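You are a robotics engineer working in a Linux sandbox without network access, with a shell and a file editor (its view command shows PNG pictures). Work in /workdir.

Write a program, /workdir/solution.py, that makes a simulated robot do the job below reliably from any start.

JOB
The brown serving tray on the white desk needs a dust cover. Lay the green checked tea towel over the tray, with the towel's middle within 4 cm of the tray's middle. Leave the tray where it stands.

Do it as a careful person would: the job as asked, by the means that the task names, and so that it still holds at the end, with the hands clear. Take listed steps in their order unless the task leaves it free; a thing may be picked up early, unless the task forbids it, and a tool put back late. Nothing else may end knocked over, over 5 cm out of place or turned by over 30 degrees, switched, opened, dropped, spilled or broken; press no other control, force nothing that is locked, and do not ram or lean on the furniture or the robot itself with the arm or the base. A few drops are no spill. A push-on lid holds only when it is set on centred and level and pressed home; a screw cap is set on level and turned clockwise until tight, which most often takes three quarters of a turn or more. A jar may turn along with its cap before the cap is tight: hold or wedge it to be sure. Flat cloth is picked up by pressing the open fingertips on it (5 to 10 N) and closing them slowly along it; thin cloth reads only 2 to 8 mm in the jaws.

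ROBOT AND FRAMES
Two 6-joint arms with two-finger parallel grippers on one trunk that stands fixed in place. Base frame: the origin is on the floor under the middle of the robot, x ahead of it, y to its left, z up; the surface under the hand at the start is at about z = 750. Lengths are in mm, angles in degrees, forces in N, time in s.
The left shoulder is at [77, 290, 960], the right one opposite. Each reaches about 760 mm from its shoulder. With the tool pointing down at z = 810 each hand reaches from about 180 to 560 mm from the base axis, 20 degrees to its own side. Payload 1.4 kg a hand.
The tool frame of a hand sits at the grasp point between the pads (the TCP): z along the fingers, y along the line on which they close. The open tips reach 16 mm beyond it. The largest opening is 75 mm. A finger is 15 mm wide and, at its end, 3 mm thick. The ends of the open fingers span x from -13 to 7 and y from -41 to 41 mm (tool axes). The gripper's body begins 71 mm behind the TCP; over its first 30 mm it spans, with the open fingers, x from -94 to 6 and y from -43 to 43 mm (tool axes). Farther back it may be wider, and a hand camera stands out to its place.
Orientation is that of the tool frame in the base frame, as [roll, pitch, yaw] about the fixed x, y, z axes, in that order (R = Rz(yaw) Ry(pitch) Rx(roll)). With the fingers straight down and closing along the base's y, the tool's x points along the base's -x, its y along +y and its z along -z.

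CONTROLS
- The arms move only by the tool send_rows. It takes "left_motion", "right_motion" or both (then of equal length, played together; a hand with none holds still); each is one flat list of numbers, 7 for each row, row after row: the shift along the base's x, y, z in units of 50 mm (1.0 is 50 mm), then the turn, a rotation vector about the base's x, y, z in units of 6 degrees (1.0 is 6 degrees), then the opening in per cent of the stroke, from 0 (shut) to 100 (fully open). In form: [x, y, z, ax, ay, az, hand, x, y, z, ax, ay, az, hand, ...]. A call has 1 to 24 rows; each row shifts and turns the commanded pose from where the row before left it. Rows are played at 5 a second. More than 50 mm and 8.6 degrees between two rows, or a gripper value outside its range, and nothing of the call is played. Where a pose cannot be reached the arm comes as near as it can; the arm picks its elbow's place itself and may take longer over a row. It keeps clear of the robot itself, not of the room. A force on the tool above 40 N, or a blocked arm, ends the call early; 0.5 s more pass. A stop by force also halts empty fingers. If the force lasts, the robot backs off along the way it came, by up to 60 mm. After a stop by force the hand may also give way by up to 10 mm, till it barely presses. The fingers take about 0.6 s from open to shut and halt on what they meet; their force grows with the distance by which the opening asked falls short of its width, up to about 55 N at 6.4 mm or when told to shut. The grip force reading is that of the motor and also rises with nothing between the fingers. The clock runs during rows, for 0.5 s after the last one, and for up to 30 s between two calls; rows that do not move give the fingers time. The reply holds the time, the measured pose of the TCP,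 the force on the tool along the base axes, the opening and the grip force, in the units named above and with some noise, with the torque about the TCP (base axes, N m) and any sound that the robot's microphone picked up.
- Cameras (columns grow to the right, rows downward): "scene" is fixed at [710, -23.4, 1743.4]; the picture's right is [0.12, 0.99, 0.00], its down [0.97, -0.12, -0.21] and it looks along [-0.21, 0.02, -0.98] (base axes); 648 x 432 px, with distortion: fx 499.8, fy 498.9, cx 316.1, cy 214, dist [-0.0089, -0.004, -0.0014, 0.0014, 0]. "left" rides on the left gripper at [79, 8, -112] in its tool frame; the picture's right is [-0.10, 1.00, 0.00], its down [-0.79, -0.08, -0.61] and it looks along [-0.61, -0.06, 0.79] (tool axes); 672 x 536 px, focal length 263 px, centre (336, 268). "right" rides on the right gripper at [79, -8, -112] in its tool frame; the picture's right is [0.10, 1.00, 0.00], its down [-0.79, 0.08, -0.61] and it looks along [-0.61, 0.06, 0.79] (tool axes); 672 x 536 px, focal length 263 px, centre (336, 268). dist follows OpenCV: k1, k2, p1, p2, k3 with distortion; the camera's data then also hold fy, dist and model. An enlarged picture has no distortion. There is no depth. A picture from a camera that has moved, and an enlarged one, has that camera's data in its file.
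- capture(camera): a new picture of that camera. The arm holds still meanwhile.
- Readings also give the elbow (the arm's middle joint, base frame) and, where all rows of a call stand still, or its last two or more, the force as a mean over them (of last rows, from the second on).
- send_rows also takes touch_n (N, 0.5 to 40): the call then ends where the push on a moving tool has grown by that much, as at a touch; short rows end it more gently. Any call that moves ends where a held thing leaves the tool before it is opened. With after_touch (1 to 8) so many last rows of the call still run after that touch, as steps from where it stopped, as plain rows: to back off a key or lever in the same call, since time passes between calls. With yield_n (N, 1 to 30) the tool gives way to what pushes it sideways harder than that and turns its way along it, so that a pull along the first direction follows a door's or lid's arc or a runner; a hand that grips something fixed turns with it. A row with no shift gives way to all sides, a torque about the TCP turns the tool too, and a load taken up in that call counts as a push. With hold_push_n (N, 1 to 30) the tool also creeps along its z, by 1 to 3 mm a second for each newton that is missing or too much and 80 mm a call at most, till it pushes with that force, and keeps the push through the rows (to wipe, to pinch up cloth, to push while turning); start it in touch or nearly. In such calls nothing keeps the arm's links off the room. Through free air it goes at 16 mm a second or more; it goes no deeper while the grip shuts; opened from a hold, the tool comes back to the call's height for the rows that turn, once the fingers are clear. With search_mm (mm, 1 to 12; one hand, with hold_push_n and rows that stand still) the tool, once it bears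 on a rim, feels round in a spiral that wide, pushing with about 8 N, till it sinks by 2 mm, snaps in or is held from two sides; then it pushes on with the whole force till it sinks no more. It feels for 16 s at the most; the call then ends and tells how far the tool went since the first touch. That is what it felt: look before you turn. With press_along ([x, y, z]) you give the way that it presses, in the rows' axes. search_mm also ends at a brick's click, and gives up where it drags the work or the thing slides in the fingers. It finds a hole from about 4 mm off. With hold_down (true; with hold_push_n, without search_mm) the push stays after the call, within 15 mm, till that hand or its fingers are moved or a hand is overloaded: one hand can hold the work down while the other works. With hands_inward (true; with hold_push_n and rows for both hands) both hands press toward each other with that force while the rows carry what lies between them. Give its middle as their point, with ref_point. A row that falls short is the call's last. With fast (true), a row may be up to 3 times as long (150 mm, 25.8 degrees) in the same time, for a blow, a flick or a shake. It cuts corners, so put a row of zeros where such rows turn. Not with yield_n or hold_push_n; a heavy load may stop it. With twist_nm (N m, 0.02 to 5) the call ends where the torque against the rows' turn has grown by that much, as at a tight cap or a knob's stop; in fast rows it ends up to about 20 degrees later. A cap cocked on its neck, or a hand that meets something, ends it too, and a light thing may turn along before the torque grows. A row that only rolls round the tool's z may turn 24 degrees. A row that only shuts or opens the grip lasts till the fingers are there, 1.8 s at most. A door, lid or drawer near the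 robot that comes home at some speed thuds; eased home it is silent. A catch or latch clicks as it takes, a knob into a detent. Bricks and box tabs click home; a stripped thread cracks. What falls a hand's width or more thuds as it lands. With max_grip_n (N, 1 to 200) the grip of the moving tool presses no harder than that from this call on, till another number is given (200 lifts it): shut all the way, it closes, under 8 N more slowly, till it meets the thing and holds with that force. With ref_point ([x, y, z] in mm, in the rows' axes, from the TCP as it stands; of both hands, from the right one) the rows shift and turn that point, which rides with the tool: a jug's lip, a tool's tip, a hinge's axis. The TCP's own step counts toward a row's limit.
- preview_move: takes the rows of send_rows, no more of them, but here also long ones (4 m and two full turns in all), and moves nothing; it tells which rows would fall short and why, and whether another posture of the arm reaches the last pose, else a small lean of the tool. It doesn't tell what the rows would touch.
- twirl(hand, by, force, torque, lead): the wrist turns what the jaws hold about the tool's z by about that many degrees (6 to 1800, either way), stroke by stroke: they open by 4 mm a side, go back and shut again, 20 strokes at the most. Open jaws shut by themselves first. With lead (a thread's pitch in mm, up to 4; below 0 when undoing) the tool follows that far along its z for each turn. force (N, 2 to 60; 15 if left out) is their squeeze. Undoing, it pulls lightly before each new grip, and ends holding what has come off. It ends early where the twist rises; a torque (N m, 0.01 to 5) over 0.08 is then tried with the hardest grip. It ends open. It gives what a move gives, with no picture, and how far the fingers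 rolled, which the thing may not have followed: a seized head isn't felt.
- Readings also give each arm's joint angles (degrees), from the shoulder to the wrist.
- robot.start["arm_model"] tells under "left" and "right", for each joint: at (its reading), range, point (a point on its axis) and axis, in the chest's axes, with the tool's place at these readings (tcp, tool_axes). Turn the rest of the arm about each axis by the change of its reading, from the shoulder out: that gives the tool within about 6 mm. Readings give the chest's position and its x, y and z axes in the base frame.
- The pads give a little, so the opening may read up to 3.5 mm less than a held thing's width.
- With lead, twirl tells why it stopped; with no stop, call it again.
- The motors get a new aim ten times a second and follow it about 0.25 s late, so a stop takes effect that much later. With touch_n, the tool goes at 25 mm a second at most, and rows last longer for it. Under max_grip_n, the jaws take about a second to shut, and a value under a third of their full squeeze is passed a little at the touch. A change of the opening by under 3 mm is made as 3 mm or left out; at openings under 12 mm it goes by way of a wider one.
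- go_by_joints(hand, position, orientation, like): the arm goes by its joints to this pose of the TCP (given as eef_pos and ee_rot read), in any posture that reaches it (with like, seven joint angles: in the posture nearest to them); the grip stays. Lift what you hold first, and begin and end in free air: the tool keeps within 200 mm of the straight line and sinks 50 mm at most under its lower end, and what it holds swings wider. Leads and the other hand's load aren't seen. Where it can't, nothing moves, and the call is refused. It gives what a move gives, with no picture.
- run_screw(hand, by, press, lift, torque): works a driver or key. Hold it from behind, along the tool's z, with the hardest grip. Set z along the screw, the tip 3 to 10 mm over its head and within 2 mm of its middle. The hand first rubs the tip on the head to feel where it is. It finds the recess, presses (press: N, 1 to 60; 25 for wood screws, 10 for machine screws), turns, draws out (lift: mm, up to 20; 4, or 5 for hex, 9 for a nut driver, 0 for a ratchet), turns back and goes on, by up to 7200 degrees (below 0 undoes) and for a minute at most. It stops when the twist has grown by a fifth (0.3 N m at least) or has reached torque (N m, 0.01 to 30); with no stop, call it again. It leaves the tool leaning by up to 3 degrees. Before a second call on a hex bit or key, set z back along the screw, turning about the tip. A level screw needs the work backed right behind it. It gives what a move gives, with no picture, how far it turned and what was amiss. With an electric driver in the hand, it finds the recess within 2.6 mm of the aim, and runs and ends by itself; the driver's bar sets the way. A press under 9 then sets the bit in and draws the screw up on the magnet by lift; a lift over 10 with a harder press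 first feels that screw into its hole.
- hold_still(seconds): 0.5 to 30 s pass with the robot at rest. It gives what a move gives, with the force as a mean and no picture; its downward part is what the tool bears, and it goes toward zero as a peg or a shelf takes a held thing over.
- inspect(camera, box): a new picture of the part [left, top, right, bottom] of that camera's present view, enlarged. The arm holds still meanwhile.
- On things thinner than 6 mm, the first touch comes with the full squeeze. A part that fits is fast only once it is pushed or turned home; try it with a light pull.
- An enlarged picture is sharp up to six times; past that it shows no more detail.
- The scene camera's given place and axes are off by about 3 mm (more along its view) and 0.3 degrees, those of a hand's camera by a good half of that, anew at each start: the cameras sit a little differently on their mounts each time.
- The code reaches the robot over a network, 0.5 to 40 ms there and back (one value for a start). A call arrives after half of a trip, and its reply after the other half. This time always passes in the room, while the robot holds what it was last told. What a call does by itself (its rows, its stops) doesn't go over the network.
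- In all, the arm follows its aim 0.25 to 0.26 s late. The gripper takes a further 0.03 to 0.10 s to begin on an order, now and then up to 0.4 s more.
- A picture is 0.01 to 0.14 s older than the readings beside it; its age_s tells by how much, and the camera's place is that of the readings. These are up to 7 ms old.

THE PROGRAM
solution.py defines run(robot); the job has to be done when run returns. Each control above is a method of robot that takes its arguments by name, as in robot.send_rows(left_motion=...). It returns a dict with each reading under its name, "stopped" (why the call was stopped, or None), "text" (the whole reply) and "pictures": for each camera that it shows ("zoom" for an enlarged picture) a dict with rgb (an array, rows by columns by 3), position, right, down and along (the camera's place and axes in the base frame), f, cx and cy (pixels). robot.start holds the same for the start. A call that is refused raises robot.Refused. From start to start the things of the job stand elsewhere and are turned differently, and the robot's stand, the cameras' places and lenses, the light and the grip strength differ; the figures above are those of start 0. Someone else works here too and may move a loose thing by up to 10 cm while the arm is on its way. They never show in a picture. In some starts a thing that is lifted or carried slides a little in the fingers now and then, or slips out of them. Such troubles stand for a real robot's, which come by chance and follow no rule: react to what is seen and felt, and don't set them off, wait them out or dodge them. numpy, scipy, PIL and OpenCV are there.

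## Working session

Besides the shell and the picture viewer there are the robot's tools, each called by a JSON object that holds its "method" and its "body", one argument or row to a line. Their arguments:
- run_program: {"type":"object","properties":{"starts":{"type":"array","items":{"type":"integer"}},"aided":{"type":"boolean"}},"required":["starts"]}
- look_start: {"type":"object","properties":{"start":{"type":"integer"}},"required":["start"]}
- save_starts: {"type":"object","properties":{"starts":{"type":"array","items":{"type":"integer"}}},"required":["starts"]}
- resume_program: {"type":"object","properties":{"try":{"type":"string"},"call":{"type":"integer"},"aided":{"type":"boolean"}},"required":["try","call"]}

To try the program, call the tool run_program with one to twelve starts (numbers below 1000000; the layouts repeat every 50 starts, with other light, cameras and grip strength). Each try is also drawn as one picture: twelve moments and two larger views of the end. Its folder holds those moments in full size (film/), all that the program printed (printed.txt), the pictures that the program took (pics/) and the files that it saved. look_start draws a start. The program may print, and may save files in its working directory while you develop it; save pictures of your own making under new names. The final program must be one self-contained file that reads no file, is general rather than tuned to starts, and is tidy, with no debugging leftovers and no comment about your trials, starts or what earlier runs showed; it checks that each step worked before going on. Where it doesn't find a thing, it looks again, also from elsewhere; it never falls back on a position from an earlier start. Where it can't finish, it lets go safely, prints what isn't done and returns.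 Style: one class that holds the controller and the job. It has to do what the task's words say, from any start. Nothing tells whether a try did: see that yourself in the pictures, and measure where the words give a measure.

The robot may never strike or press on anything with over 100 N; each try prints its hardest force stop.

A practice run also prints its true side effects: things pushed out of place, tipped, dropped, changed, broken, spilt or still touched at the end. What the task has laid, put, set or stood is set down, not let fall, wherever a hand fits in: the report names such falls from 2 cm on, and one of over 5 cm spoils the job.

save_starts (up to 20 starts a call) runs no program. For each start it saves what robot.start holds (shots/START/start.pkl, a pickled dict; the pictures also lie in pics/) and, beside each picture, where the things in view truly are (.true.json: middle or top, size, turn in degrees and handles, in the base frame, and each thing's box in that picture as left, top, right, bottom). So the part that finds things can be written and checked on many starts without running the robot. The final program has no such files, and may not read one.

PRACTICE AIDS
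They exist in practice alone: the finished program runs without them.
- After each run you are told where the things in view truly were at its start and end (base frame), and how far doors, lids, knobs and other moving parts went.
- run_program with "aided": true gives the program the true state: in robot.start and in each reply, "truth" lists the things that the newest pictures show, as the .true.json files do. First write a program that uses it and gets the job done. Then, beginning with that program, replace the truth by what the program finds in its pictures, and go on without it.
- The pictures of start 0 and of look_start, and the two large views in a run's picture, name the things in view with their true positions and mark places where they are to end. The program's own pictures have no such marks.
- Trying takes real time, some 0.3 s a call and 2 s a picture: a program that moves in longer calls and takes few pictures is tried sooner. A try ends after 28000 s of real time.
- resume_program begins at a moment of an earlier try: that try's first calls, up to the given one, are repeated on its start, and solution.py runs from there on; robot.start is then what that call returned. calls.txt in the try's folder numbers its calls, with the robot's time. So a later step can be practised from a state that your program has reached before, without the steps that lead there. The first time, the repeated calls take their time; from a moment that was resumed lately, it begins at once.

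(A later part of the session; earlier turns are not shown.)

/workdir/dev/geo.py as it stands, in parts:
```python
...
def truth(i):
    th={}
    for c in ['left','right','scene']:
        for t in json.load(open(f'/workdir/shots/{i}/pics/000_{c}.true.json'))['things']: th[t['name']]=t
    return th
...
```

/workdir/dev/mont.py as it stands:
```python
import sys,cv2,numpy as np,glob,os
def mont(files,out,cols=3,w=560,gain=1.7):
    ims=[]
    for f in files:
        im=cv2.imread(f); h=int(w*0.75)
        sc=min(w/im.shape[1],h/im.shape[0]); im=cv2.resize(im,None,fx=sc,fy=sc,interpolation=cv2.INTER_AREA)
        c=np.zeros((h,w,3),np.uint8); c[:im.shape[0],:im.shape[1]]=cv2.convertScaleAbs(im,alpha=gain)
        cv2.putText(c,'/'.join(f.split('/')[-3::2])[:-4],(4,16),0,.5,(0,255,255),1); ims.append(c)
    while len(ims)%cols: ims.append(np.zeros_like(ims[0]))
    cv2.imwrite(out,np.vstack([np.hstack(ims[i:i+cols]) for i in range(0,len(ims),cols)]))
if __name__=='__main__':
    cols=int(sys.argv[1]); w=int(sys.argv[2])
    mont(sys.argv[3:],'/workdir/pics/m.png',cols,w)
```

View /workdir/pics/m.png

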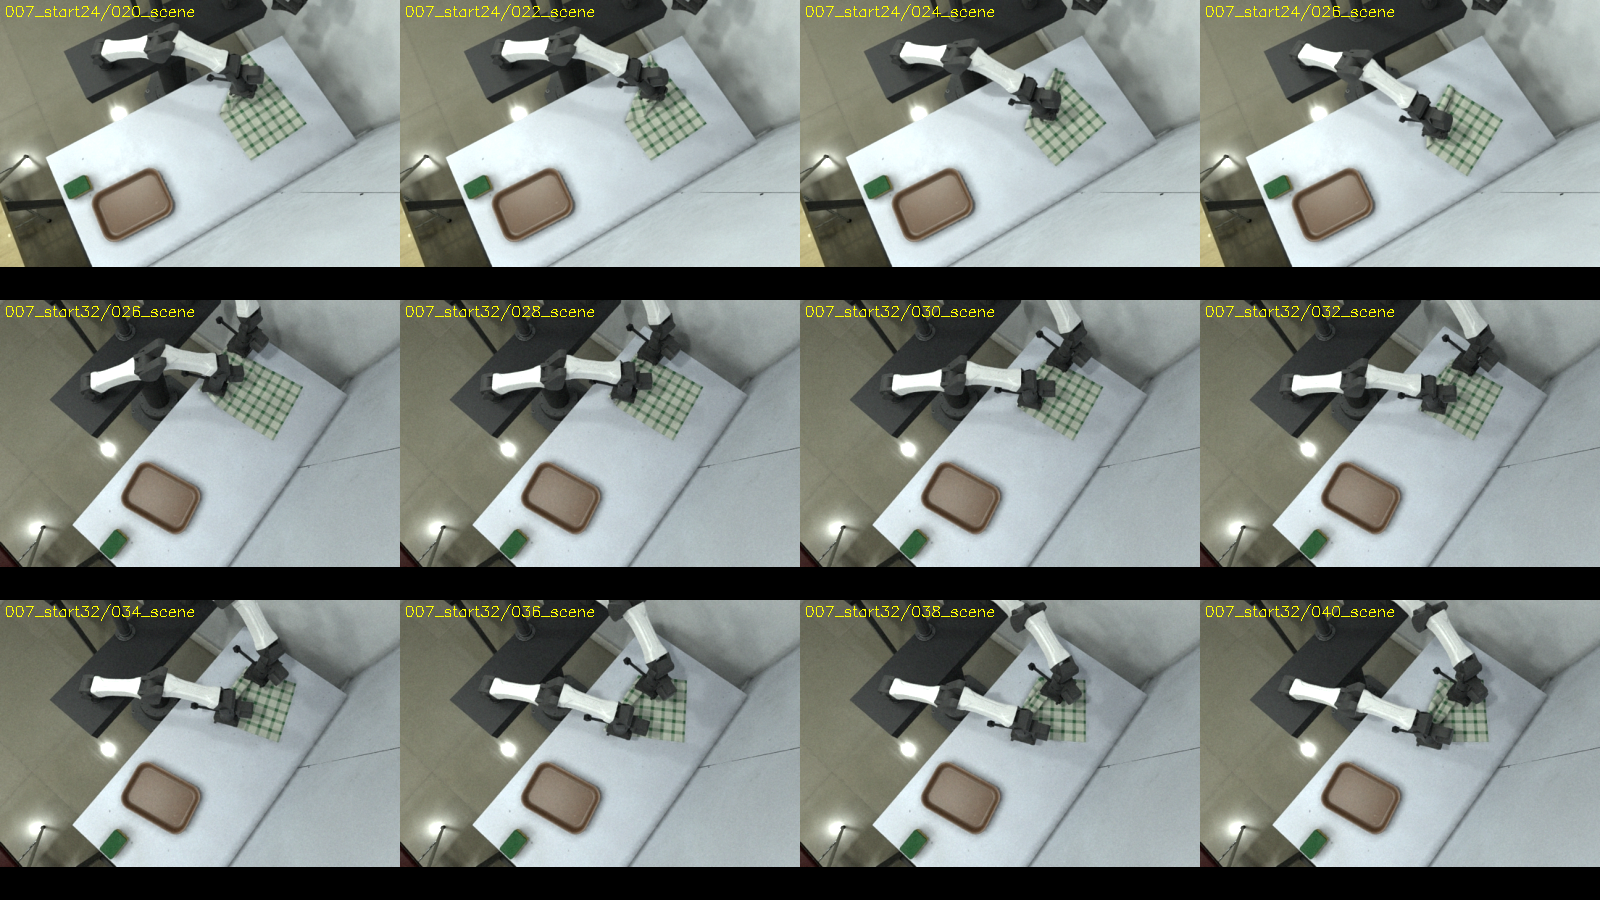

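```bash
cd /workdir; cat > dev/base2.py <<'E'
import numpy as np, cv2, time, math, builtins
from scipy.spatial.transform import Rotation as Rot
from scipy.optimize import least_squares
_log=open('log.txt','w')
def print(*a): builtins.print(*a,file=_log,flush=True)
np.set_printoptions(suppress=True,precision=1,linewidth=200)
H=('left','right')
SH={'left':np.array([60.,300.]),'right':np.array([60.,-300.])}
def tool(yaw=0,tilt=0): return Rot.from_euler('z',yaw,degrees=True)*Rot.from_euler('y',180-tilt,degrees=True)
def bearing(h,p): return math.degrees(math.atan2(p[1]-SH[h][1],p[0]-SH[h][0]))
def V(a): a=np.radians(a); return np.stack([np.cos(a),np.sin(a)],-1)
def wrap(a,p=360): return (a+p/2)%p-p/2
def ik(h,p,R):
    M=R.as_matrix(); X,Y,Z=M.T
    W=np.asarray(p,float)-44*X-166.3*Z
    d=W[:2]-SH[h]; b=math.atan2(d[1],d[0]); er=np.array([math.cos(b),math.sin(b),0]); et=np.array([-er[1],er[0],0])
    pit=math.atan2(Z@er,Z[2])%(2*math.pi); wy=math.asin(np.clip(Z@et,-1,1))
    r=np.hypot(*d)-20-74*math.sin(pit); z=W[2]-960-74*math.cos(pit); D=math.hypot(r,z)
    c=np.clip((D*D-264**2-252**2)/(2*264*252),-1,1); e=math.acos(c)
    q2=math.atan2(r,z)-math.atan2(252*math.sin(e),264+252*math.cos(e))
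    q4=math.degrees(e)+13.75; q5=math.degrees(pit-q2)-q4
    x0=np.cross(et,math.sin(pit)*er+math.cos(pit)*np.array([0,0,1.])); y0=np.cross(Z,x0)
    roll=math.degrees(math.atan2(X@y0,X@x0))
    return D,np.array([math.degrees(b),math.degrees(q2),q4,q5,math.degrees(wy),roll])
def lean(h,p,yaw,tilt):
    b=math.radians(bearing(h,p))
    return Rot.from_rotvec(-math.radians(tilt)*np.array([-math.sin(b),math.cos(b),0]))*tool(yaw)
def auto(h,p,yaw,t0=0,D=508):
    yaw=bearing(h,p)+np.clip(yaw-bearing(h,p),-108,108)
    for t in np.arange(t0,76,1.):
        R=lean(h,p,yaw,t); d,q=ik(h,p,R)
        if d<=D and abs(q[3])<82: break
    return R
class Dev:
    def __init__(s,robot):
        s.r=robot; s.last=robot.start; s.grip={h:100 for h in H}
        s.truth={t['name']:t for t in robot.start.get('truth',[]) }
    def meas(s,h): return np.array(s.last[h+'_eef_pos'],float),Rot.from_euler('xyz',s.last[h+'_ee_rot'],degrees=True)
    def show(s,tag,h,goal=None):
        L=s.last; p,R=s.meas(h)
        e='' if goal is None else f"err={p-goal[0]} rot={np.degrees((R*goal[1].inv()).as_rotvec())}"
        print(f"{tag} t={L['clock']} {h[0]} pos={p} {e} F={L[h+'_wrist_force']} w={L[h+'_width']} gf={L[h+'_finger_force']} q={L[h+'_joint angles']}")
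    def send(s,h,rows,**k):
        r=s.r.send_rows(**{h+'_motion':[float(x) for x in np.ravel(rows)]},**k)
        s.last={**s.last,**r}
        for l in r['text'].split('\n'):
            if not l.startswith(('left_','right_','chest','clock','left joints','right joints')) and l.strip(): print('  NOTE',l)
        return r
    def path(s,h,ways,step=40,rstep=7,tag='',**k):
        rows=[]; p0,R0=s.meas(h)
        for p,R in ways:
            p=np.array(p,float); R=R or R0; w=np.degrees((R*R0.inv()).as_rotvec())
            n=max(1,math.ceil(np.linalg.norm(p-p0)/step),math.ceil(np.linalg.norm(w)/rstep))
            rows+=[[*((p-p0)/n/50),*(w/n/6),s.grip[h]]]*n; p0,R0=p,R
        for i in range(0,len(rows),24):
            r=s.send(h,rows[i:i+24],**k)
            if r['stopped']: break
        s.show(tag,h,(p0,R0)); return r
    def go(s,h,p,R=None,**k): return s.path(h,[(p,R)],**k)
    def snap(s,cam='scene'):
        r=s.r.capture(camera=cam); 
        for t in r.get('truth',[]) or []:
            s.truth[t['name']]=t
            if t['name']=='tea towel': print('   towel',np.array(t['centre'],int).tolist(),np.array(t['own_corners'],int).tolist(),'open',t['lies_open'],'top',t['top_z'])
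        return r['pictures'][cam]
    def pinch(d,h,xy,yaw,op=55,z0=750,push=7):
        for t in np.arange(0,38,1.):
            R=tool(yaw,t); D,q=ik(h,[*xy,z0+14],R)
            if D<=500: break
        print('pinch tilt',t,D,q); Z=R.as_matrix()[:,2]; P=np.array([*xy,z0])-16*Z
        d.grip[h]=op
        d.go(h,P+[0,0,50],auto(h,P+[0,0,50],yaw,t),tag='above'); d.go(h,P+[0,0,5],R,step=15,tag='near'); d.go(h,P+[0,0,2],R,tag='near')
        er=V(bearing(h,P)); way=np.array([*(-0.4*er),-1]); way/=np.linalg.norm(way)
        d.send(h,[[0]*6+[op]]*3+[[0]*6+[w] for w in np.linspace(op-5,18,8)]+[[0]*7]*2,hold_push_n=push,press_along=way.tolist()); d.show('pinch',h,(P,R))
        d.grip[h]=0; P=d.meas(h)[0]
        d.go(h,P-45*way,step=15,tag='lift'); d.go(h,P+[0,0,40],auto(h,P+[0,0,40],yaw,t),tag='sync')
def plan(C0,a0,T,a1,h,wall,r=216,k=88,N=14,Rmax=752,wa=4):
    """one drag"""
    Q0=C0-k*V(a0); l=r+k; sgn=np.array([[1,1],[1,-1],[-1,-1],[-1,1]])
    def roll(x):
        d,w=x[...,:N],x[...,N:]; a=a0+np.cumsum(w,-1)
        Q=Q0+np.cumsum(d[...,None]*V(a-w/2),-2); return Q,a,d,w
    def res(x):
        Q,a,d,w=roll(x); C=Q+k*V(a); G=Q+l*V(a); sw=np.radians(w)*l; ds=np.hypot(d,sw)+1
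        th=a-34; ext=208*abs(V(th)[...,0])+147*abs(V(th)[...,1])
        return np.concatenate([(C[...,-1,:]-T)/2,(a[...,-1:]-a1)/wa,np.maximum(np.linalg.norm(G-SH[h],axis=-1)-Rmax,0)/1,
            np.maximum(G[...,0]-wall+60,0),np.maximum(260-G[...,0],0),np.maximum(C[...,0]+ext-wall,0)/120,np.maximum(wall-600-C[...,0]+ext,0)/100,sw/np.sqrt(ds)/10,np.diff(ds,axis=-1)/30,ds/300],-1)
    def jac(x): return ((res(x+np.eye(2*N)*1e-3)-res(x))/1e-3).T
    Q1=T-k*V(a1); am=math.degrees(math.atan2(*(Q1-Q0)[::-1])); am=a0+wrap(am-a0)
    x=np.r_[np.full(N,np.linalg.norm(Q1-Q0)/N),[(am-a0)/4]*4,np.zeros(N-8),[(a1-am)/4]*4]
    s=least_squares(res,x,jac,bounds=(np.r_[np.zeros(N),np.full(N,-60)],np.r_[np.full(N,200),np.full(N,60)]),max_nfev=200)
    Q,a,d,w=roll(s.x); return s.cost,Q+l*V(a),a,Q+k*V(a)
E
cat > dev/e4.py <<'E'
def run(robot):
    d=Dev(robot); h='right'
    d.go('left',[230,400,1000],tool(20),tag='park'); d.snap()
    c=np.array(d.truth['tea towel']['own_corners'])[:,:2]; C0=c.mean(0); wall=C0[0]+300
    u=(c[2]-c[1]);u/=np.linalg.norm(u); v=(c[0]-c[1]); v/=np.linalg.norm(v)
    T=np.array(d.truth['tray']['top'][:2]); ty=d.truth['tray']['yaw']
    g=-180*u-120*v; a0=math.degrees(math.atan2(g[1],g[0]))
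    a1=-110+wrap(ty+34+110,180)
    P=[(plan(C0,a0,T,a,h,wall),a) for a in (a1,a1-180)]
    (cost,G,A,C),a1=min(P,key=lambda p:p[0][0])
    print('costs',[(round(p[0][0],1),p[1]) for p in P],'T',T,'end',C[-1],A[-1]); print(np.c_[G,A,C].T.round())
    yaw=37 if A[-1]<-90 else 10
    d.pinch(h,C0+g,yaw); d.snap()
    ways=[([*p,822],auto(h,[*p,822],yaw+a-a0)) for p,a in zip(G,A)]
    for i,j in [(0,4),(4,7),(7,10),(10,12),(12,14)]:
        d.path(h,ways[i:j],step=25,tag='drag'); print('   model',C[j-1],A[j-1]-34); d.snap()
    d.snap(h)
    p=[*G[-1],795]; d.go(h,p,auto(h,p,yaw+A[-1]-a0),step=15,tag='down')
    d.send(h,[[0]*6+[w] for w in (20,35,50,60)]); d.grip[h]=60
    p=[*G[-1],880]; d.go(h,p,auto(h,p,yaw+A[-1]-a0),tag='up')
    d.go(h,[250,-400,1000],tool(-20),tag='home')
    d.snap()
E
cat dev/base2.py dev/e4.py > solution.py; cat > dev/rep.py <<'E'
import sys,glob,re,os
sys.path.insert(0,'/workdir/dev'); from mont import mont
run=sys.argv[1]; fs=[]
for d in sorted(glob.glob(f'/workdir/runs/{run}_start*'),key=lambda s:int(s.split('start')[1])):
    p=sorted(glob.glob(d+'/pics/*scene.png')); fs+=[p[int(i)] for i in sys.argv[3].split(',')]
mont(fs,'/workdir/pics/m.png',int(sys.argv[2]),1600//int(sys.argv[2]))
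E
```

```text
(no output)
```

{"method": "run_program", "body": {
  "starts": [29,39,27,7,23,19],
  "aided": true
}}

```text
start 29: the program ran to its end; ended at 35 s after 25 calls; force stops 0; side effects: none; picture: runs/008_start29/film.png
truly, at the start (base frame, mm): tea towel middle [550.0, 171.0, 751.0], its own corners [[337.0, 307.0, 752.0], [350.0, 12.0, 751.0], [766.0, 35.0, 754.0], [748.0, 332.0, 752.0]], 99% lying open; tray top [536.0, -218.0, 754.0], turned -76.0 degrees; serving tray middle [536.0, -218.0, 761.0], turned -76.0 degrees
truly, at the end (base frame, mm): tea towel middle [534.0, -268.0, 762.0], its own corners [[462.0, -489.0, 752.0], [734.0, -384.0, 754.0], [474.0, -112.0, 755.0], [383.0, -83.0, 751.0]], 69% lying open; tray top [536.0, -218.0, 754.0], turned -76.0 degrees; sponge middle [348.0, -550.0, 766.0]; serving tray middle [536.0, -218.0, 761.0], turned -76.0 degrees
truly, parts that move: lower desk drawer slides from 0 (shut) to 270 (open) mm: 0 at the start, 0 to 0 on the way, 0 at the end

start 39: the program ran to its end; ended at 31 s after 25 calls; force stops 0; side effects: none; picture: runs/008_start39/film.png
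truly, at the start (base frame, mm): tea towel middle [500.0, 271.0, 751.0], its own corners [[287.0, 407.0, 752.0], [300.0, 112.0, 751.0], [716.0, 135.0, 754.0], [698.0, 432.0, 752.0]], 99% lying open; tray top [498.0, -202.0, 754.0], turned -3.0 degrees; serving tray middle [498.0, -202.0, 761.0], turned -3.0 degrees
truly, at the end (base frame, mm): tea towel middle [493.0, -265.0, 763.0], its own corners [[294.0, -226.0, 752.0], [275.0, -311.0, 771.0], [670.0, -389.0, 754.0], [664.0, -93.0, 751.0]], 65% lying open; tray top [498.0, -202.0, 754.0], turned -3.0 degrees; sponge middle [532.0, -477.0, 766.0]; serving tray middle [498.0, -202.0, 761.0], turned -3.0 degrees

start 27: the program crashed; ended at 2 s after 2 calls; force stops 0; side effects: none; picture: runs/008_start27/film.png
truly, at the start (base frame, mm): tea towel middle [600.0, 271.0, 751.0], its own corners [[387.0, 407.0, 752.0], [400.0, 112.0, 751.0], [816.0, 135.0, 754.0], [798.0, 431.0, 752.0]], 99% lying open; tray top [550.0, -217.0, 754.0], turned -34.0 degrees; serving tray middle [550.0, -217.0, 761.0], turned -34.0 degrees
truly, at the end (base frame, mm): tea towel middle [600.0, 271.0, 751.0], its own corners [[387.0, 407.0, 752.0], [400.0, 112.0, 751.0], [816.0, 135.0, 754.0], [798.0, 431.0, 752.0]], 99% lying open; tray top [550.0, -217.0, 754.0], turned -34.0 degrees; serving tray middle [550.0, -217.0, 761.0], turned -34.0 degrees
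Traceback (most recent call last):
  File "solution.py", line 101, in run
    P=[(plan(C0,a0,T,a,h,wall),a) for a in (a1,a1-180)]
        ~~~~^^^^^^^^^^^^^^^^^^
  File "solution.py", line 91, in plan
    s=least_squares(res,x,jac,bounds=(np.r_[np.zeros(N),np.full(N,-60)],np.r_[np.full(N,200),np.full(N,60)]),max_nfev=200)
ValueError: Initial guess is outside of provided bounds

start 7: the program ran to its end; ended at 31 s after 25 calls; force stops 0; side effects: none; picture: runs/008_start7/film.png
truly, at the start (base frame, mm): tea towel middle [600.0, 171.0, 751.0], its own corners [[387.0, 307.0, 752.0], [400.0, 12.0, 751.0], [816.0, 35.0, 754.0], [798.0, 331.0, 752.0]], 99% lying open; tray top [766.0, -185.0, 754.0], turned -81.0 degrees
truly, at the end (base frame, mm): tea towel middle [804.0, -188.0, 762.0], its own corners [[629.0, -262.0, 751.0], [825.0, -429.0, 763.0], [706.0, -60.0, 758.0], [866.0, 47.0, 751.0]], 56% lying open; tray top [766.0, -185.0, 754.0], turned -81.0 degrees; sponge middle [577.0, -550.0, 766.0]

start 23: the program ran to its end; ended at 30 s after 25 calls; force stops 0; side effects: none; picture: runs/008_start23/film.png
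truly, at the start (base frame, mm): tea towel middle [550.0, 271.0, 751.0], its own corners [[337.0, 407.0, 752.0], [350.0, 112.0, 751.0], [766.0, 135.0, 754.0], [748.0, 432.0, 752.0]], 99% lying open; tray top [714.0, -136.0, 754.0], turned 61.0 degrees; serving tray middle [714.0, -136.0, 761.0], turned 61.0 degrees
truly, at the end (base frame, mm): tea towel middle [739.0, -144.0, 762.0], its own corners [[553.0, -218.0, 757.0], [726.0, -361.0, 752.0], [665.0, -3.0, 778.0], [801.0, 87.0, 751.0]], 58% lying open; tray top [714.0, -136.0, 754.0], turned 61.0 degrees; sponge middle [518.0, -450.0, 766.0]

start 19: the program crashed; ended at 2 s after 2 calls; force stops 0; side effects: none; picture: runs/008_start19/film.png
truly, at the start (base frame, mm): tea towel middle [550.0, 171.0, 751.0], its own corners [[337.0, 307.0, 752.0], [350.0, 12.0, 751.0], [766.0, 35.0, 754.0], [748.0, 332.0, 752.0]], 99% lying open; tray top [693.0, -185.0, 754.0], turned -17.0 degrees
truly, at the end (base frame, mm): tea towel middle [550.0, 171.0, 751.0], its own corners [[337.0, 307.0, 752.0], [350.0, 12.0, 751.0], [766.0, 35.0, 754.0], [748.0, 332.0, 752.0]], 99% lying open; tray top [693.0, -185.0, 754.0], turned -17.0 degrees
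Traceback (most recent call last):
  File "solution.py", line 101, in run
    P=[(plan(C0,a0,T,a,h,wall),a) for a in (a1,a1-180)]
        ~~~~^^^^^^^^^^^^^^^^^^
  File "solution.py", line 91, in plan
    s=least_squares(res,x,jac,bounds=(np.r_[np.zeros(N),np.full(N,-60)],np.r_[np.full(N,200),np.full(N,60)]),max_nfev=200)
ValueError: Initial guess is outside of provided bounds
```

```bash
cd /workdir; for s in 29 39 7 23; do grep -e towel -e NOTE -e model -e ^costs -e '^pinch t=' runs/008_start$s/log.txt | cut -c1-130 | sed 's/\.0//g' | uniq; echo; done; mv runs/008_start27 runs/x008_27; mv runs/008_start19 runs/x008_19; python3 dev/rep.py 008 4 -5,-4,-3,-1
```

```text
   towel [550, 171, 751] [[337, 307, 752], [350, 12, 751], [766, 35, 754], [748, 332, 752]] open 0.99 top 762
costs [(np.float64(2.5), -42), (np.float64(5.3), -222)] T [ 536. -218.] end [ 536.1 -218. ] -42.73770705413102
pinch t=14.4 r pos=[376.8  43.  768.5] err=[1.  1.3 2.5] rot=[ 1.7 -1.6  0. ] F=[3.7, 2.8, 10.3] w=3.9 gf=8.2 q=[44.2, 61.6, 0, 
   towel [539, 160, 753] [[319, 288, 752], [357, 16, 789], [754, 26, 754], [735, 324, 752]] open 0.97 top 799
   model [490.9  41.8] -151.77916415806214
   towel [483, 30, 760] [[236, 43, 746], [377, -173, 824], [720, -9, 754], [591, 260, 752]] open 0.87 top 834
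   model [467.1 -96.2] -136.50653877559793
   towel [452, -104, 764] [[239, -158, 713], [411, -333, 817], [606, -100, 754], [507, 140, 752]] open 0.77 top 828
   model [ 476.2 -246.2] -120.90309909636862
   towel [466, -252, 763] [[260, -368, 752], [488, -485, 821], [508, -89, 756], [455, -10, 751]] open 0.73 top 832
   model [ 508.7 -238. ] -98.92195092758955
   towel [498, -265, 764] [[349, -442, 752], [608, -462, 816], [496, -96, 755], [423, -35, 751]] open 0.69 top 825
   model [ 536.1 -218. ] -76.73770705413102
   towel [536, -265, 767] [[477, -484, 752], [707, -389, 821], [474, -112, 755], [384, -82, 751]] open 0.66 top 825
   towel [536, -265, 767] [[477, -484, 752], [707, -389, 821], [474, -112, 755], [383, -82, 751]] open 0.66 top 825
   towel [534, -268, 762] [[462, -489, 752], [734, -384, 754], [474, -112, 755], [383, -83, 751]] open 0.69 top 791

   towel [500, 271, 751] [[287, 407, 752], [300, 112, 751], [716, 135, 754], [698, 432, 752]] open 0.99 top 762
costs [(np.float64(3.2), -149), (np.float64(14.9), -329)] T [ 498. -202.] end [ 498. -202.] -148.40407251764037
pinch t=11.2 r pos=[322.1 146.6 773.1] err=[-1.5  6.6  7.3] rot=[ 2.7 -0.8  0. ] F=[1.1, 0.8, 9.7] w=2.1 gf=60.1 q=[58.7, 65.8, 0.
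   towel [491, 265, 754] [[277, 393, 752], [309, 120, 795], [695, 122, 754], [693, 421, 752]] open 0.93 top 795
   model [556.1 175.2] -128997561584624
   towel [540, 152, 763] [[336, 87, 752], [545, -63, 833], [736, 127, 754], [604, 394, 752]] open 0.73 top 833
   model [576.4 -38.4] -119.25408842631852
   towel [578, -47, 764] [[371, -149, 759], [603, -274, 825], [777, 2, 754], [564, 207, 752]] open 0.77 top 825
   model [ 563.3 -243.4] -130.2914901164039
   towel [577, -248, 764] [[345, -292, 755], [543, -476, 812], [807, -225, 756], [612, -2, 752]] open 0.84 top 812
   model [ 525.6 -230.1] -156.56358503905878
   towel [543, -270, 765] [[319, -266, 751], [402, -431, 827], [765, -319, 754], [646, -47, 752]] open 0.75 top 827
   model [ 498. -202.] -182.40407251764037
   towel [493, -266, 767] [[294, -226, 752], [294, -332, 830], [670, -389, 754], [664, -93, 751]] open 0.65 top 830
   towel [493, -265, 763] [[294, -226, 752], [275, -311, 771], [670, -389, 754], [664, -93, 751]] open 0.65 top 794

   towel [600, 171, 751] [[387, 307, 752], [400, 12, 751], [816, 35, 754], [798, 331, 752]] open 0.99 top 762
costs [(np.float64(34.4), -47), (np.float64(60.8), -227)] T [ 766. -185.] end [ 763.7 -184.7] -78.58542693339642
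pinch t=11.2 r pos=[425.4  40.6 768.6] err=[ 1.2 -0.5  2.7] rot=[ 1.  -2.2 -0. ] F=[5.1, 4.4, 10.5] w=1.7 gf=60.2 q=[41.6, 65.3, 0
   towel [591, 166, 753] [[375, 300, 752], [396, 32, 780], [803, 25, 754], [792, 323, 752]] open 0.97 top 788
   model [640.1 141.1] -144.37512250603604
   towel [622, 113, 760] [[398, 108, 752], [558, -84, 811], [823, 39, 754], [748, 328, 752]] open 0.78 top 825
   model [675.2 117.9] -120.52766513097622
   towel [665, 84, 764] [[479, 2, 752], [695, -119, 815], [831, 41, 754], [728, 319, 752]] open 0.67 top 830
   model [715.5  11.1] -107.96034945287887
   towel [719, -12, 766] [[557, -137, 752], [790, -220, 814], [840, -31, 754], [728, 235, 752]] open 0.61 top 821
   model [746.7 -81.5] -106.4249597859259
   towel [774, -87, 766] [[614, -198, 751], [822, -311, 819], [759, -51, 751], [796, 162, 751]] open 0.53 top 822
   model [ 763.7 -184.7] -112.58542693339642
   towel [803, -188, 767] [[629, -262, 751], [817, -421, 829], [705, -60, 758], [865, 48, 751]] open 0.55 top 831
   towel [804, -188, 762] [[629, -262, 751], [825, -429, 763], [706, -60, 758], [866, 47, 751]] open 0.56 top 788

   towel [550, 271, 751] [[337, 407, 752], [350, 112, 751], [766, 135, 754], [748, 432, 752]] open 0.99 top 762
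costs [(np.float64(2.7), -85), (np.float64(11.1), -265)] T [ 714. -136.] end [ 713.9 -136. ] -83.65123754041412
pinch t=10.8 r pos=[376.8 147.3 765.4] err=[6.1 6.5 0.3] rot=[ 3.  -3.7 -0.2] F=[2.3, 3.2, 9.7] w=1.8 gf=53.5 q=[56, 65.1, 0, 
   towel [542, 270, 753] [[329, 409, 752], [342, 147, 759], [753, 126, 754], [745, 424, 752]] open 0.96 top 793
   model [584.8 243.7] -148.150427213012
   towel [565, 225, 760] [[342, 238, 752], [485, 51, 794], [769, 138, 754], [707, 430, 752]] open 0.79 top 831
   model [621.8 236. ] -123.39947279605127
   towel [608, 199, 764] [[425, 132, 752], [620, 18, 800], [774, 140, 754], [693, 426, 752]] open 0.64 top 839
   model [663.6 103.7] -109.29907721237294
   towel [658, 80, 767] [[500, -41, 752], [717, -112, 810], [838, 116, 754], [629, 327, 752]] open 0.65 top 842
   model [702.3 -12.7] -106.74664346937689
   towel [714, -19, 770] [[546, -145, 753], [762, -236, 806], [782, -3, 755], [721, 233, 751]] open 0.54 top 835
   model [ 713.9 -136. ] -117.65123754041412
   towel [736, -142, 765] [[549, -208, 757], [731, -376, 792], [667, 2, 776], [802, 88, 751]] open 0.56 top 821
   towel [736, -142, 765] [[550, -207, 755], [731, -376, 792], [667, 2, 776], [802, 88, 751]] open 0.56 top 821
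   towel [739, -144, 762] [[553, -218, 757], [726, -361, 752], [665, -3, 778], [801, 87, 751]] open 0.58 top 788
```

View /workdir/pics/m.png

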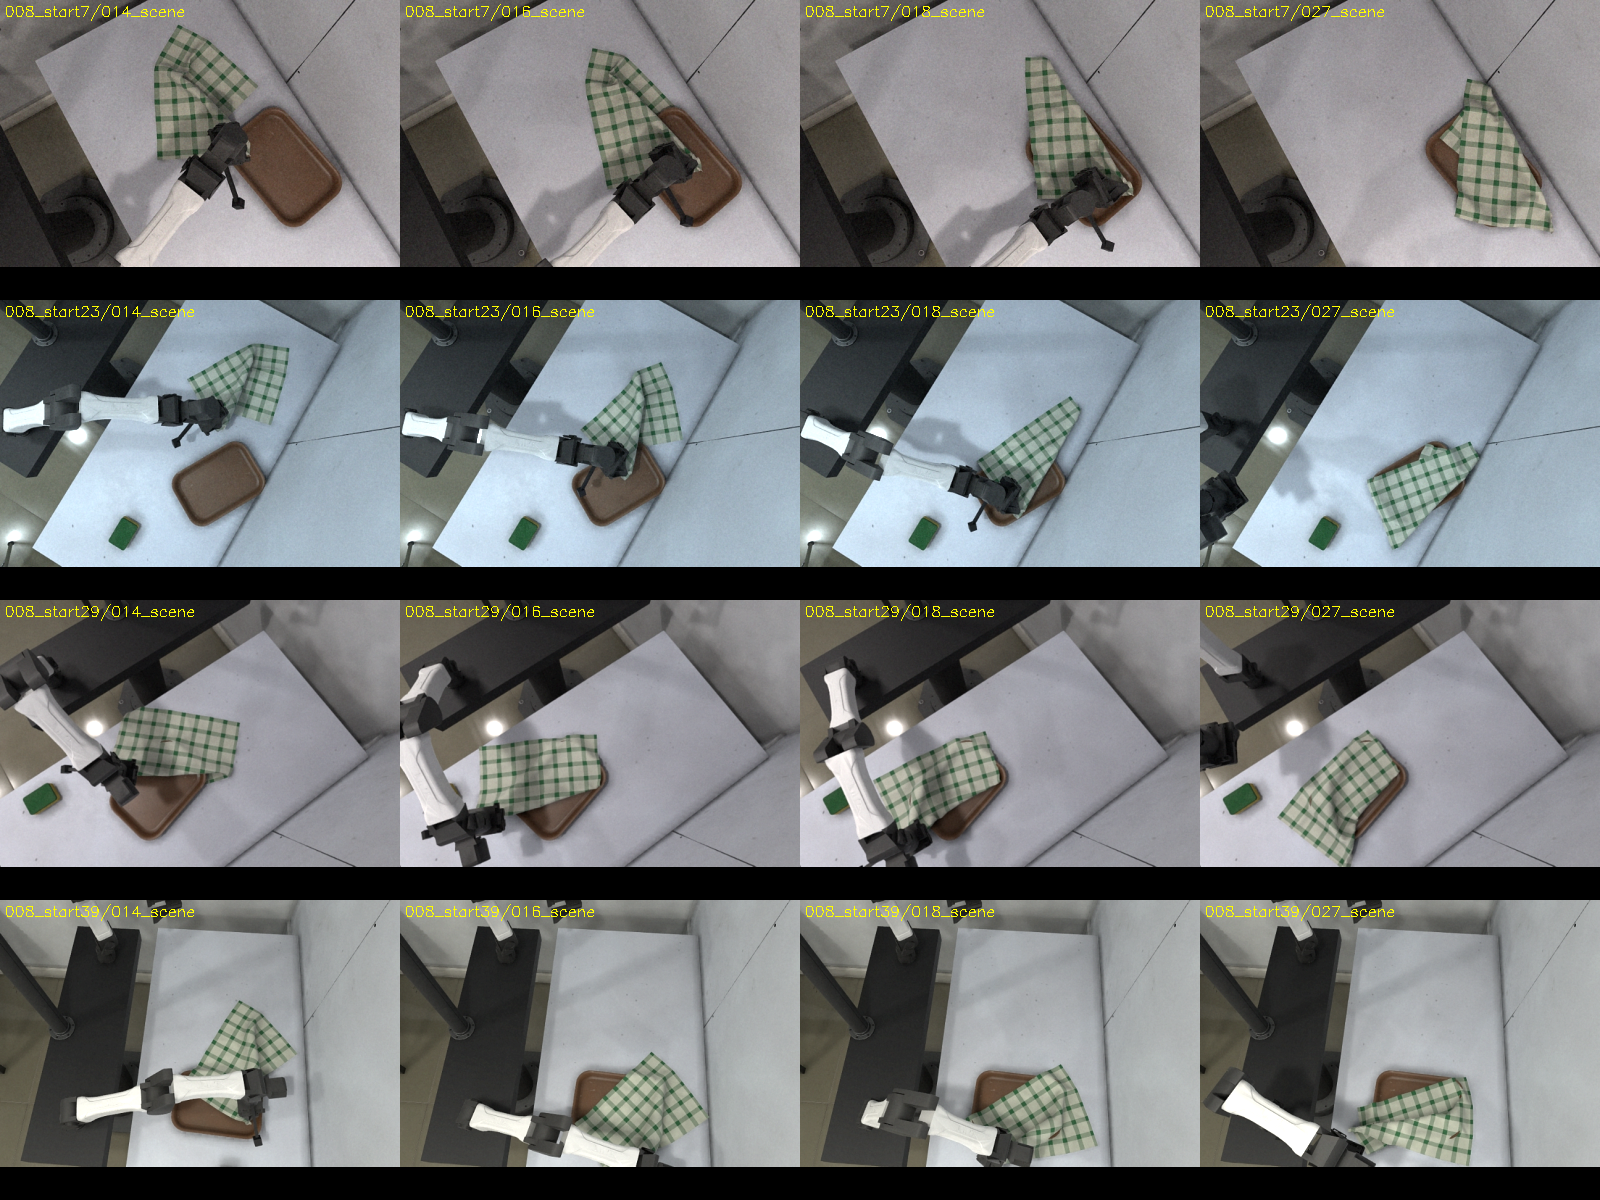

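```bash
cd /workdir; python3 - <<'E'
s=open('dev/base2.py').read()
s=s[:s.index('def plan(')]
s+='''
def send2(s,rows,**k):
    r=s.r.send_rows(**{h+'_motion':[float(x) for x in np.ravel(v)] for h,v in rows.items()},**k)
    s.last={**s.last,**r}
    for l in r['text'].split('\\n'):
        if not l.startswith(('left_','right_','chest','clock','left joints','right joints')) and l.strip(): print('  NOTE',l)
    return r
def path2(s,ways,step=40,rstep=7,tag='',raw=False,**k):
    rows={h:[] for h in H}; cur={h:s.meas(h) for h in H}
    for w in ways:
        dl={h:(np.array(w[h][0],float)-cur[h][0],np.degrees((w[h][1]*cur[h][1].inv()).as_rotvec())) for h in H}
        n=1 if raw else max(1,*[max(math.ceil(np.linalg.norm(a)/step),math.ceil(np.linalg.norm(b)/rstep)) for a,b in dl.values()])
        for h in H: rows[h]+=[[*(dl[h][0]/n/50),*(dl[h][1]/n/6),s.grip[h]]]*n; cur[h]=(np.array(w[h][0],float),w[h][1])
    for i in range(0,len(rows['left']),24):
        r=send2(s,{h:rows[h][i:i+24] for h in H},**k)
        if r['stopped']: break
    for h in H: s.show(tag,h,cur[h])
def pair(M,z,n,w,t0=None):
    o={}
    for h,sg in (('left',1),('right',-1)):
        p=np.array([*(np.array(M)+sg*w/2*V(n+90)),z]); b=bearing(h,p)
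        t=np.interp(z,[790,1150],[15,70]) if t0 is None else t0
        o[h]=(p,auto(h,p,b+0.3*(n-b),t))
    return o
def pick2(d,op=45,ins=28):
    d.go('left',[230,400,1000],tool(20),tag='park'); d.snap()
    c=np.array(d.truth['tea towel']['own_corners'])[:,:2]
    u=(c[2]-c[1]);u/=np.linalg.norm(u); v=(c[0]-c[1]); v/=np.linalg.norm(v)
    d.pinch('right',c[1]+ins*u+ins*v,30,op=op); p,R=d.meas('right'); d.go('right',[*p[:2],785],R)
    d.snap(); c=np.array(d.truth['tea towel']['own_corners'])[:,:2]
    d.pinch('left',c[0]+ins*u-ins*v,-15,op=op); d.snap()
    a,b=d.meas('left')[0][:2],d.meas('right')[0][:2]
    return (a+b)/2,np.linalg.norm(a-b)
'''
open('dev/base2.py','w').write(s)
E
cat > dev/e5.py <<'E'
def run(robot):
    d=Dev(robot); M,w=pick2(d); print('width',w)
    path2(d,[pair(M+[40,-20],900,0,w),pair(M+[100,-60],1100,0,w),pair([520,0],1190,0,w)],tag='lift')
    path2(d,[pair([520,0],1190,0,w)],tag='lift')
    robot.hold_still(seconds=3); d.snap(); d.snap('left'); d.snap('right')
    t=d.last['clock']
    path2(d,[pair([660,0],1190,0,w)],raw=True,fast=True,tag='step')
    for i in range(22):
        r=robot.capture(camera='scene'); T=[x for x in r['truth'] if x['name']=='tea towel'][0]
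        print('S',r.get('clock'),r.get('left_eef_pos'),T['centre'],T['own_corners'][2:]); time.sleep(0.08)
E
cat dev/base2.py dev/e5.py > solution.py
```

```text
(no output)
```

{"method": "run_program", "body": {
  "starts": [32],
  "aided": true
}}

```text
start 32: the program ran to its end; ended at 59 s after 46 calls; force stops 0; side effects: towel is still touched; picture: runs/009_start32/film.png
truly, at the start (base frame, mm): tea towel middle [600.0, 171.0, 751.0], its own corners [[387.0, 307.0, 752.0], [400.0, 12.0, 751.0], [816.0, 35.0, 754.0], [798.0, 331.0, 752.0]], 99% lying open; tray top [527.0, -449.0, 754.0], turned -169.0 degrees; serving tray middle [527.0, -449.0, 761.0], turned -169.0 degrees
truly, at the end (base frame, mm): tea towel middle [688.0, 0.0, 1028.0], its own corners [[658.0, 118.0, 1154.0], [663.0, -119.0, 1157.0], [661.0, -151.0, 841.0], [677.0, 138.0, 828.0]], 12% lying open; tray top [527.0, -449.0, 754.0], turned -169.0 degrees
```

```bash
cd /workdir; grep -e towel -e NOTE -e ^S -e '^pinch t=' -e ^lift -e ^step -e width runs/009_start32/log.txt | cut -c1-150 | sed 's/\.0\([], ]\)/\1/g' | uniq; python3 dev/mont.py 3 500 runs/009_start32/pics/*{left,right}.png $(ls runs/009_start32/pics/*scene.png | sed -n '4p;5p') 
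```

```text
   towel [600, 171, 751] [[387, 307, 752], [400, 12, 751], [816, 35, 754], [798, 331, 752]] open 0.99 top 762.0
pinch t=20.3 r pos=[422.3  44.3 769.1] err=[-2.7  3.8  3.2] rot=[ 2.5 -0.8  0.3] F=[0.2, 0.8, 10.2] w=3 gf=5.8 q=[42.5, 64.7, 0, 52.8, 53.3, 90.2,
lift t=21.6 r pos=[426.9  44.7 777.8] err=[ -7.6 -11.  -33.1] rot=[-2.6  1.4 -0. ] F=[-12.3, -10.8, 0.4] w=1.9 gf=52.1 q=[42.5, 70.3, 0, 39.6, 63.6,
   towel [592, 165, 753] [[376, 295, 752], [406, 6, 771], [802, 25, 754], [792, 323, 752]] open 0.96 top 777.0
pinch t=45.5 l pos=[405.3 272.9 764.9] err=[ 0.1  4.3 -1.1] rot=[ 1.1 -1.3 -0.2] F=[1.7, -0.2, 11] w=1.9 gf=52.4 q=[6.2, 39.5, 0, 103, 36.3, 91.
lift t=46.6 l pos=[409.2 270.4 783.4] err=[-12.7  -1.  -23.3] rot=[-0.6  2.4  0. ] F=[-2, -0.2, -0.9] w=1.9 gf=52 q=[6.2, 39.8, 0, 97.7, 43.7, 9
   towel [590, 167, 756] [[387, 288, 800], [406, 12, 770], [801, 28, 754], [785, 326, 752]] open 0.92 top 804.0
width 226.14572735296147
lift t=50.9 l pos=[ 515.9  117.8 1192.5] err=[-4.1  4.7  2.5] rot=[0.2 0.1 0. ] F=[0.1, -0.5, -0.1] w=1.9 gf=52 q=[20.9, 5.8, 0, 76.2, 28.3, 88.9,
lift t=50.9 r pos=[ 523.  -113.1 1186.7] err=[ 3.  -0.  -3.3] rot=[-0.4  0.8 -0.3] F=[0.5, 1.2, -2] w=1.9 gf=52.1 q=[21.2, 7.7, 0, 74.8, 28.4, 89.
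lift t=51.6 l pos=[ 517.2  112.  1187.8] err=[-2.8 -1.1 -2.2] rot=[ 0.2  0.7 -0.2] F=[-4.2, 2.2, -3.6] w=1.9 gf=51.9 q=[21.5, 6.6, 0, 76, 28.2, 89
lift t=51.6 r pos=[ 519.5 -114.  1194.7] err=[-0.5 -0.9  4.7] rot=[ 0.  -0.3 -0.3] F=[4.3, 2.1, 4.2] w=1.9 gf=52.2 q=[21.3, 6.6, 0, 75.2, 27.9, 89.5
   towel [547, -1, 1019] [[516, 124, 1148], [528, -127, 1150], [524, -155, 831], [529, 139, 818]] open 0.12 top 1188.0
  NOTE left hand out of reach, approached as far as the arm can: row 1 (row 1: the arm is stretched; short by 3 mm and 0 degrees)
step t=56.7 l pos=[ 662.6  108.2 1202.9] err=[ 2.6 -4.9 12.9] rot=[-1.1 -1.8 -0.5] F=[-7.3, 0.9, -3.9] w=1.9 gf=52 q=[17, 45.8, 0, 19.9, 37.2, 8
step t=56.7 r pos=[ 653.3 -109.4 1211.4] err=[-6.7  3.7 21.4] rot=[ 0.9 -2.6  0.8] F=[-2.2, -1, -0.7] w=1.9 gf=51.9 q=[17.2, 40.2, 0, 28.8, 33.2, 
S None None [698, -6, 998] [[668, -159, 815], [688, 126, 793]]
S None None [685, -7, 997] [[652, -166, 816], [662, 125, 793]]
S None None [673, -7, 997] [[631, -166, 820], [644, 126, 793]]
S None None [668, -10, 997] [[619, -173, 827], [627, 117, 791]]
S None None [670, -15, 998] [[614, -183, 834], [624, 101, 788]]
S None None [676, -23, 999] [[626, -197, 841], [661, 86, 777]]
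S None None [683, -27, 1001] [[641, -205, 846], [696, 76, 778]]
S None None [692, -28, 1006] [[651, -205, 849], [714, 74, 784]]
S None None [697, -26, 1012] [[657, -199, 850], [713, 79, 789]]
S None None [699, -23, 1014] [[658, -192, 849], [698, 82, 792]]
S None None [696, -20, 1015] [[653, -184, 847], [688, 89, 796]]
S None None [690, -17, 1016] [[644, -180, 847], [682, 98, 800]]
S None None [684, -14, 1018] [[635, -176, 848], [674, 108, 805]]
S None None [679, -10, 1020] [[626, -171, 848], [670, 117, 810]]
S None None [676, -8, 1022] [[629, -168, 847], [663, 124, 815]]
S None None [676, -5, 1024] [[642, -164, 845], [659, 130, 820]]
S None None [678, -2, 1026] [[653, -159, 843], [657, 135, 824]]
S None None [682, 0, 1028] [[661, -154, 841], [659, 140, 828]]
S None None [686, 1, 1028] [[666, -153, 841], [665, 140, 828]]
S None None [688, 0, 1028] [[670, -153, 841], [670, 138, 828]]
S None None [689, 0, 1028] [[668, -153, 841], [673, 137, 828]]
S None None [688, 0, 1028] [[662, -151, 841], [676, 138, 828]]
```

View /workdir/pics/m.png

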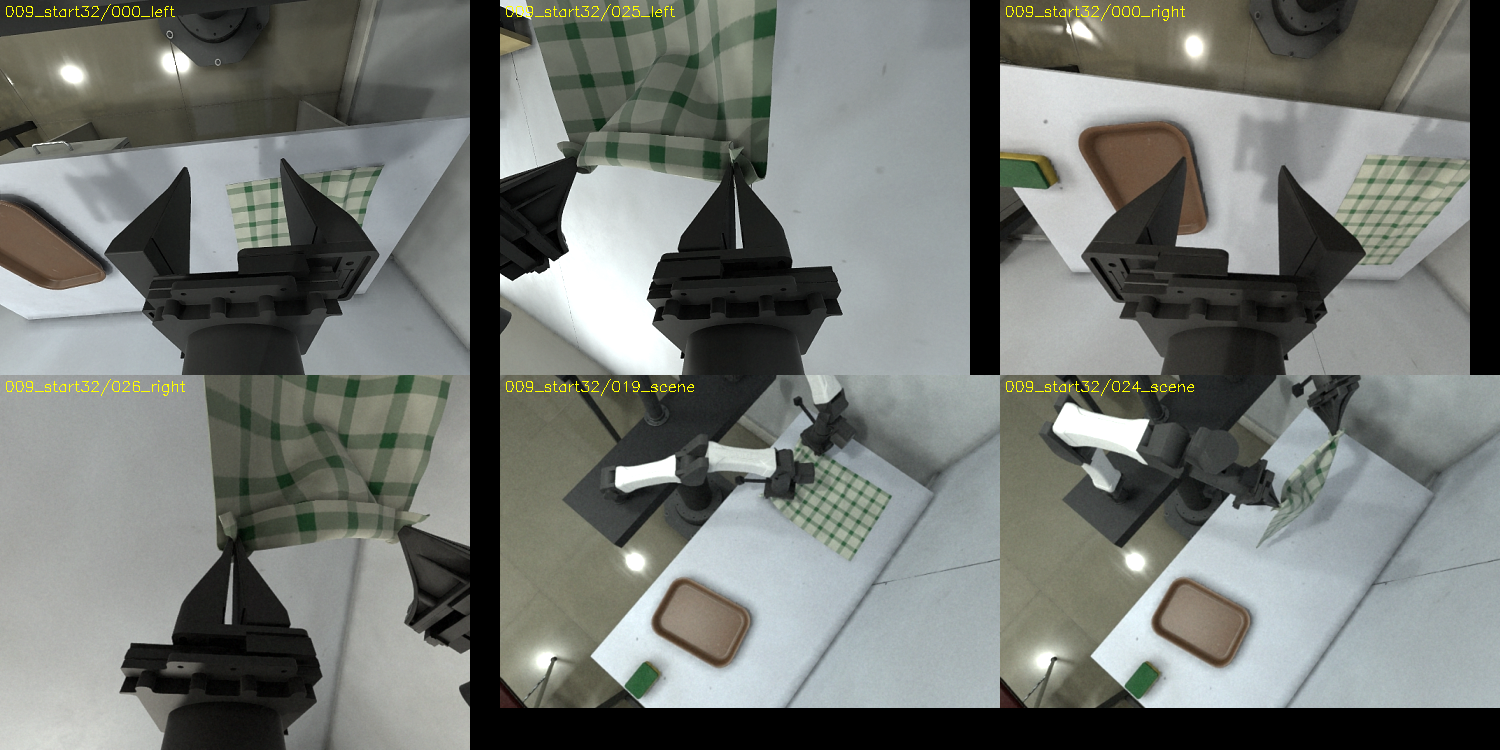

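```bash
cd /workdir; sed -n '15,26p' runs/009_start32/calls.txt; cat > dev/e6.py <<'E'
def run(robot):
    d=Dev(robot); d.grip={h:0 for h in H}; w=226
    def tw(tag):
        r=robot.capture(camera='scene'); T=[x for x in r['truth'] if x['name']=='tea towel'][0]
        print(tag,np.array(T['centre'],int),np.array(T['own_corners'],int).tolist(),T['lies_open'])
    F={'a':[(340,1190),(488,1190),(630,1150),(630,1005),(580,870),(520,830)],
       'b':[(340,1190),(485,1160),(600,1070),(620,930),(560,830)],
       'c':[(480,1190),(335,1190),(335,1190),(480,1170),(610,1100),(620,955),(560,830)],
       'd':[(480,1190),(335,1190),(480,1170),(610,1100),(620,955),(560,830)]}
    for k,f in F.items():
        path2(d,[pair([f[0][0]+60,0],1100,0,w),pair([f[0][0],0],f[0][1],0,w,55)],tag='lift'); path2(d,[pair([f[0][0],0],f[0][1],0,w,55)],tag='lift')
        t=robot.hold_still(seconds=2)['clock']
        path2(d,[pair([x,0],z,0,w,np.interp(z,[830,1150],[40,55])) for x,z in f[1:]],raw=True,fast=True,tag='fling')
        print('S',k,'took',d.last['clock']-t,'rows',len(f)-1); tw('S')
        path2(d,[pair([400,0],800,0,w)],tag='back'); tw('S')
E
cat dev/base2.py dev/e6.py > solution.py
```

```text
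15 46.6 s send_rows
16 47.4 s send_rows
17 47.4 s capture
18 50.9 s send_rows
19 51.6 s send_rows
20 55.1 s hold_still
21 55.2 s capture
22 55.2 s capture
23 55.2 s capture
24 56.7 s send_rows
25 56.8 s capture
26 56.9 s capture
```

{"method": "resume_program", "body": {
  "try": "runs/009_start32",
  "call": 19,
  "aided": true
}}

```text
start 32: the program ran to its end; ended at 88 s after 28 calls; force stops 0; side effects: towel is still touched; picture: runs/010_start32/film.png
truly, at the start (base frame, mm): tea towel middle [600.0, 171.0, 751.0], its own corners [[387.0, 307.0, 752.0], [400.0, 12.0, 751.0], [816.0, 35.0, 754.0], [798.0, 331.0, 752.0]], 99% lying open; tray top [527.0, -449.0, 754.0], turned -169.0 degrees; serving tray middle [527.0, -449.0, 761.0], turned -169.0 degrees
truly, at the end (base frame, mm): tea towel middle [492.0, -7.0, 759.0], its own corners [[388.0, 127.0, 787.0], [399.0, -136.0, 781.0], [421.0, -174.0, 751.0], [385.0, 122.0, 753.0]], 43% lying open; tray top [527.0, -449.0, 754.0], turned -169.0 degrees; serving tray middle [527.0, -449.0, 761.0], turned -169.0 degrees
```

```bash
cd /workdir; grep -e NOTE -e ^S -e ^fling runs/010_start32/log.txt | cut -c1-150 | sed 's/\.0\([], ]\)/\1/g' | uniq
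```

```text
fling t=58.4 l pos=[517.1 110.6 827.8] err=[-2.9 -2.4 -2.2] rot=[ 0.2  1.2 -0.6] F=[2.7, -1.3, 0.4] w=1.9 gf=52.7 q=[21.7, 33.7, 0, 103.1, 4.3, 89.1
fling t=58.4 r pos=[ 519.2 -110.8  827.3] err=[-0.8  2.2 -2.7] rot=[0.2 0.5 0.4] F=[6.7, 1.7, -2.1] w=1.9 gf=52.4 q=[21.5, 33.8, 0, 103.3, 3.3, 89.0
S a took 1.6000000000000014 rows 5
S [577   3 763] [[500, 128, 800], [504, -116, 792], [495, -151, 751], [482, 144, 752]] 0.39
S [525   3 758] [[381, 135, 787], [379, -125, 780], [494, -152, 751], [481, 144, 752]] 0.55
fling t=67 l pos=[554.9 108.  816.1] err=[ -5.1  -5.  -13.9] rot=[-0.2  1.6 -0.3] F=[5.1, -1.7, -1] w=1.9 gf=52 q=[20.5, 41.9, 0, 91.7, 7.8, 8
fling t=67 r pos=[ 562.8 -113.   818.4] err=[  2.8   0.  -11.6] rot=[-0.1  1.4  0.3] F=[4.5, 0.5, -0.7] w=1.9 gf=51.5 q=[19.6, 42.7, 0, 89.6, 9.1,
S b took 1.2999999999999972 rows 4
S [557  -2 759] [[538, 124, 788], [547, -119, 786], [404, -157, 751], [394, 141, 752]] 0.64
S [488  -1 758] [[385, 135, 792], [377, -119, 786], [403, -157, 751], [394, 141, 752]] 0.47
fling t=77 l pos=[555.2 114.  821. ] err=[-4.8  1.  -9. ] rot=[ 0.2  2.  -0.3] F=[5.2, -0.6, -1.6] w=1.9 gf=51.9 q=[19.8, 41.3, 0, 91.1, 9.5, 89.0
fling t=77 r pos=[ 552.8 -115.4  817.3] err=[ -7.2  -2.4 -12.7] rot=[-0.4  1.7  0.1] F=[3, 0, -1.2] w=1.9 gf=51.7 q=[19.8, 41, 0, 92.7, 8,
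S c took 1.9000000000000057 rows 6
S [588  -3 761] [[539, 130, 794], [541, -130, 785], [464, -159, 751], [473, 138, 752]] 0.47
S [520  -3 758] [[391, 130, 789], [388, -122, 783], [464, -160, 751], [465, 138, 752]] 0.48
fling t=86.4 l pos=[553.7 115.7 827.6] err=[-6.3  2.7 -2.4] rot=[0. 1. 0.] F=[-0.5, 0.5, 1.5] w=1.9 gf=52.2 q=[19.8, 39.7, 0, 92.8, 8.6, 89.3, 5.9]
fling t=86.4 r pos=[ 547.7 -111.1  821.3] err=[-12.3   1.9  -8.7] rot=[-0.1  1.9  0.1] F=[4.9, 1.8, -3.5] w=1.9 gf=52.3 q=[20.5, 40.1, 0, 93.3, 8.5,
S d took 1.6000000000000085 rows 5
S [549  -4 762] [[539, 131, 801], [544, -131, 786], [420, -168, 751], [390, 120, 753]] 0.54
S [492  -7 759] [[388, 127, 787], [399, -136, 781], [421, -174, 751], [385, 122, 753]] 0.43
```

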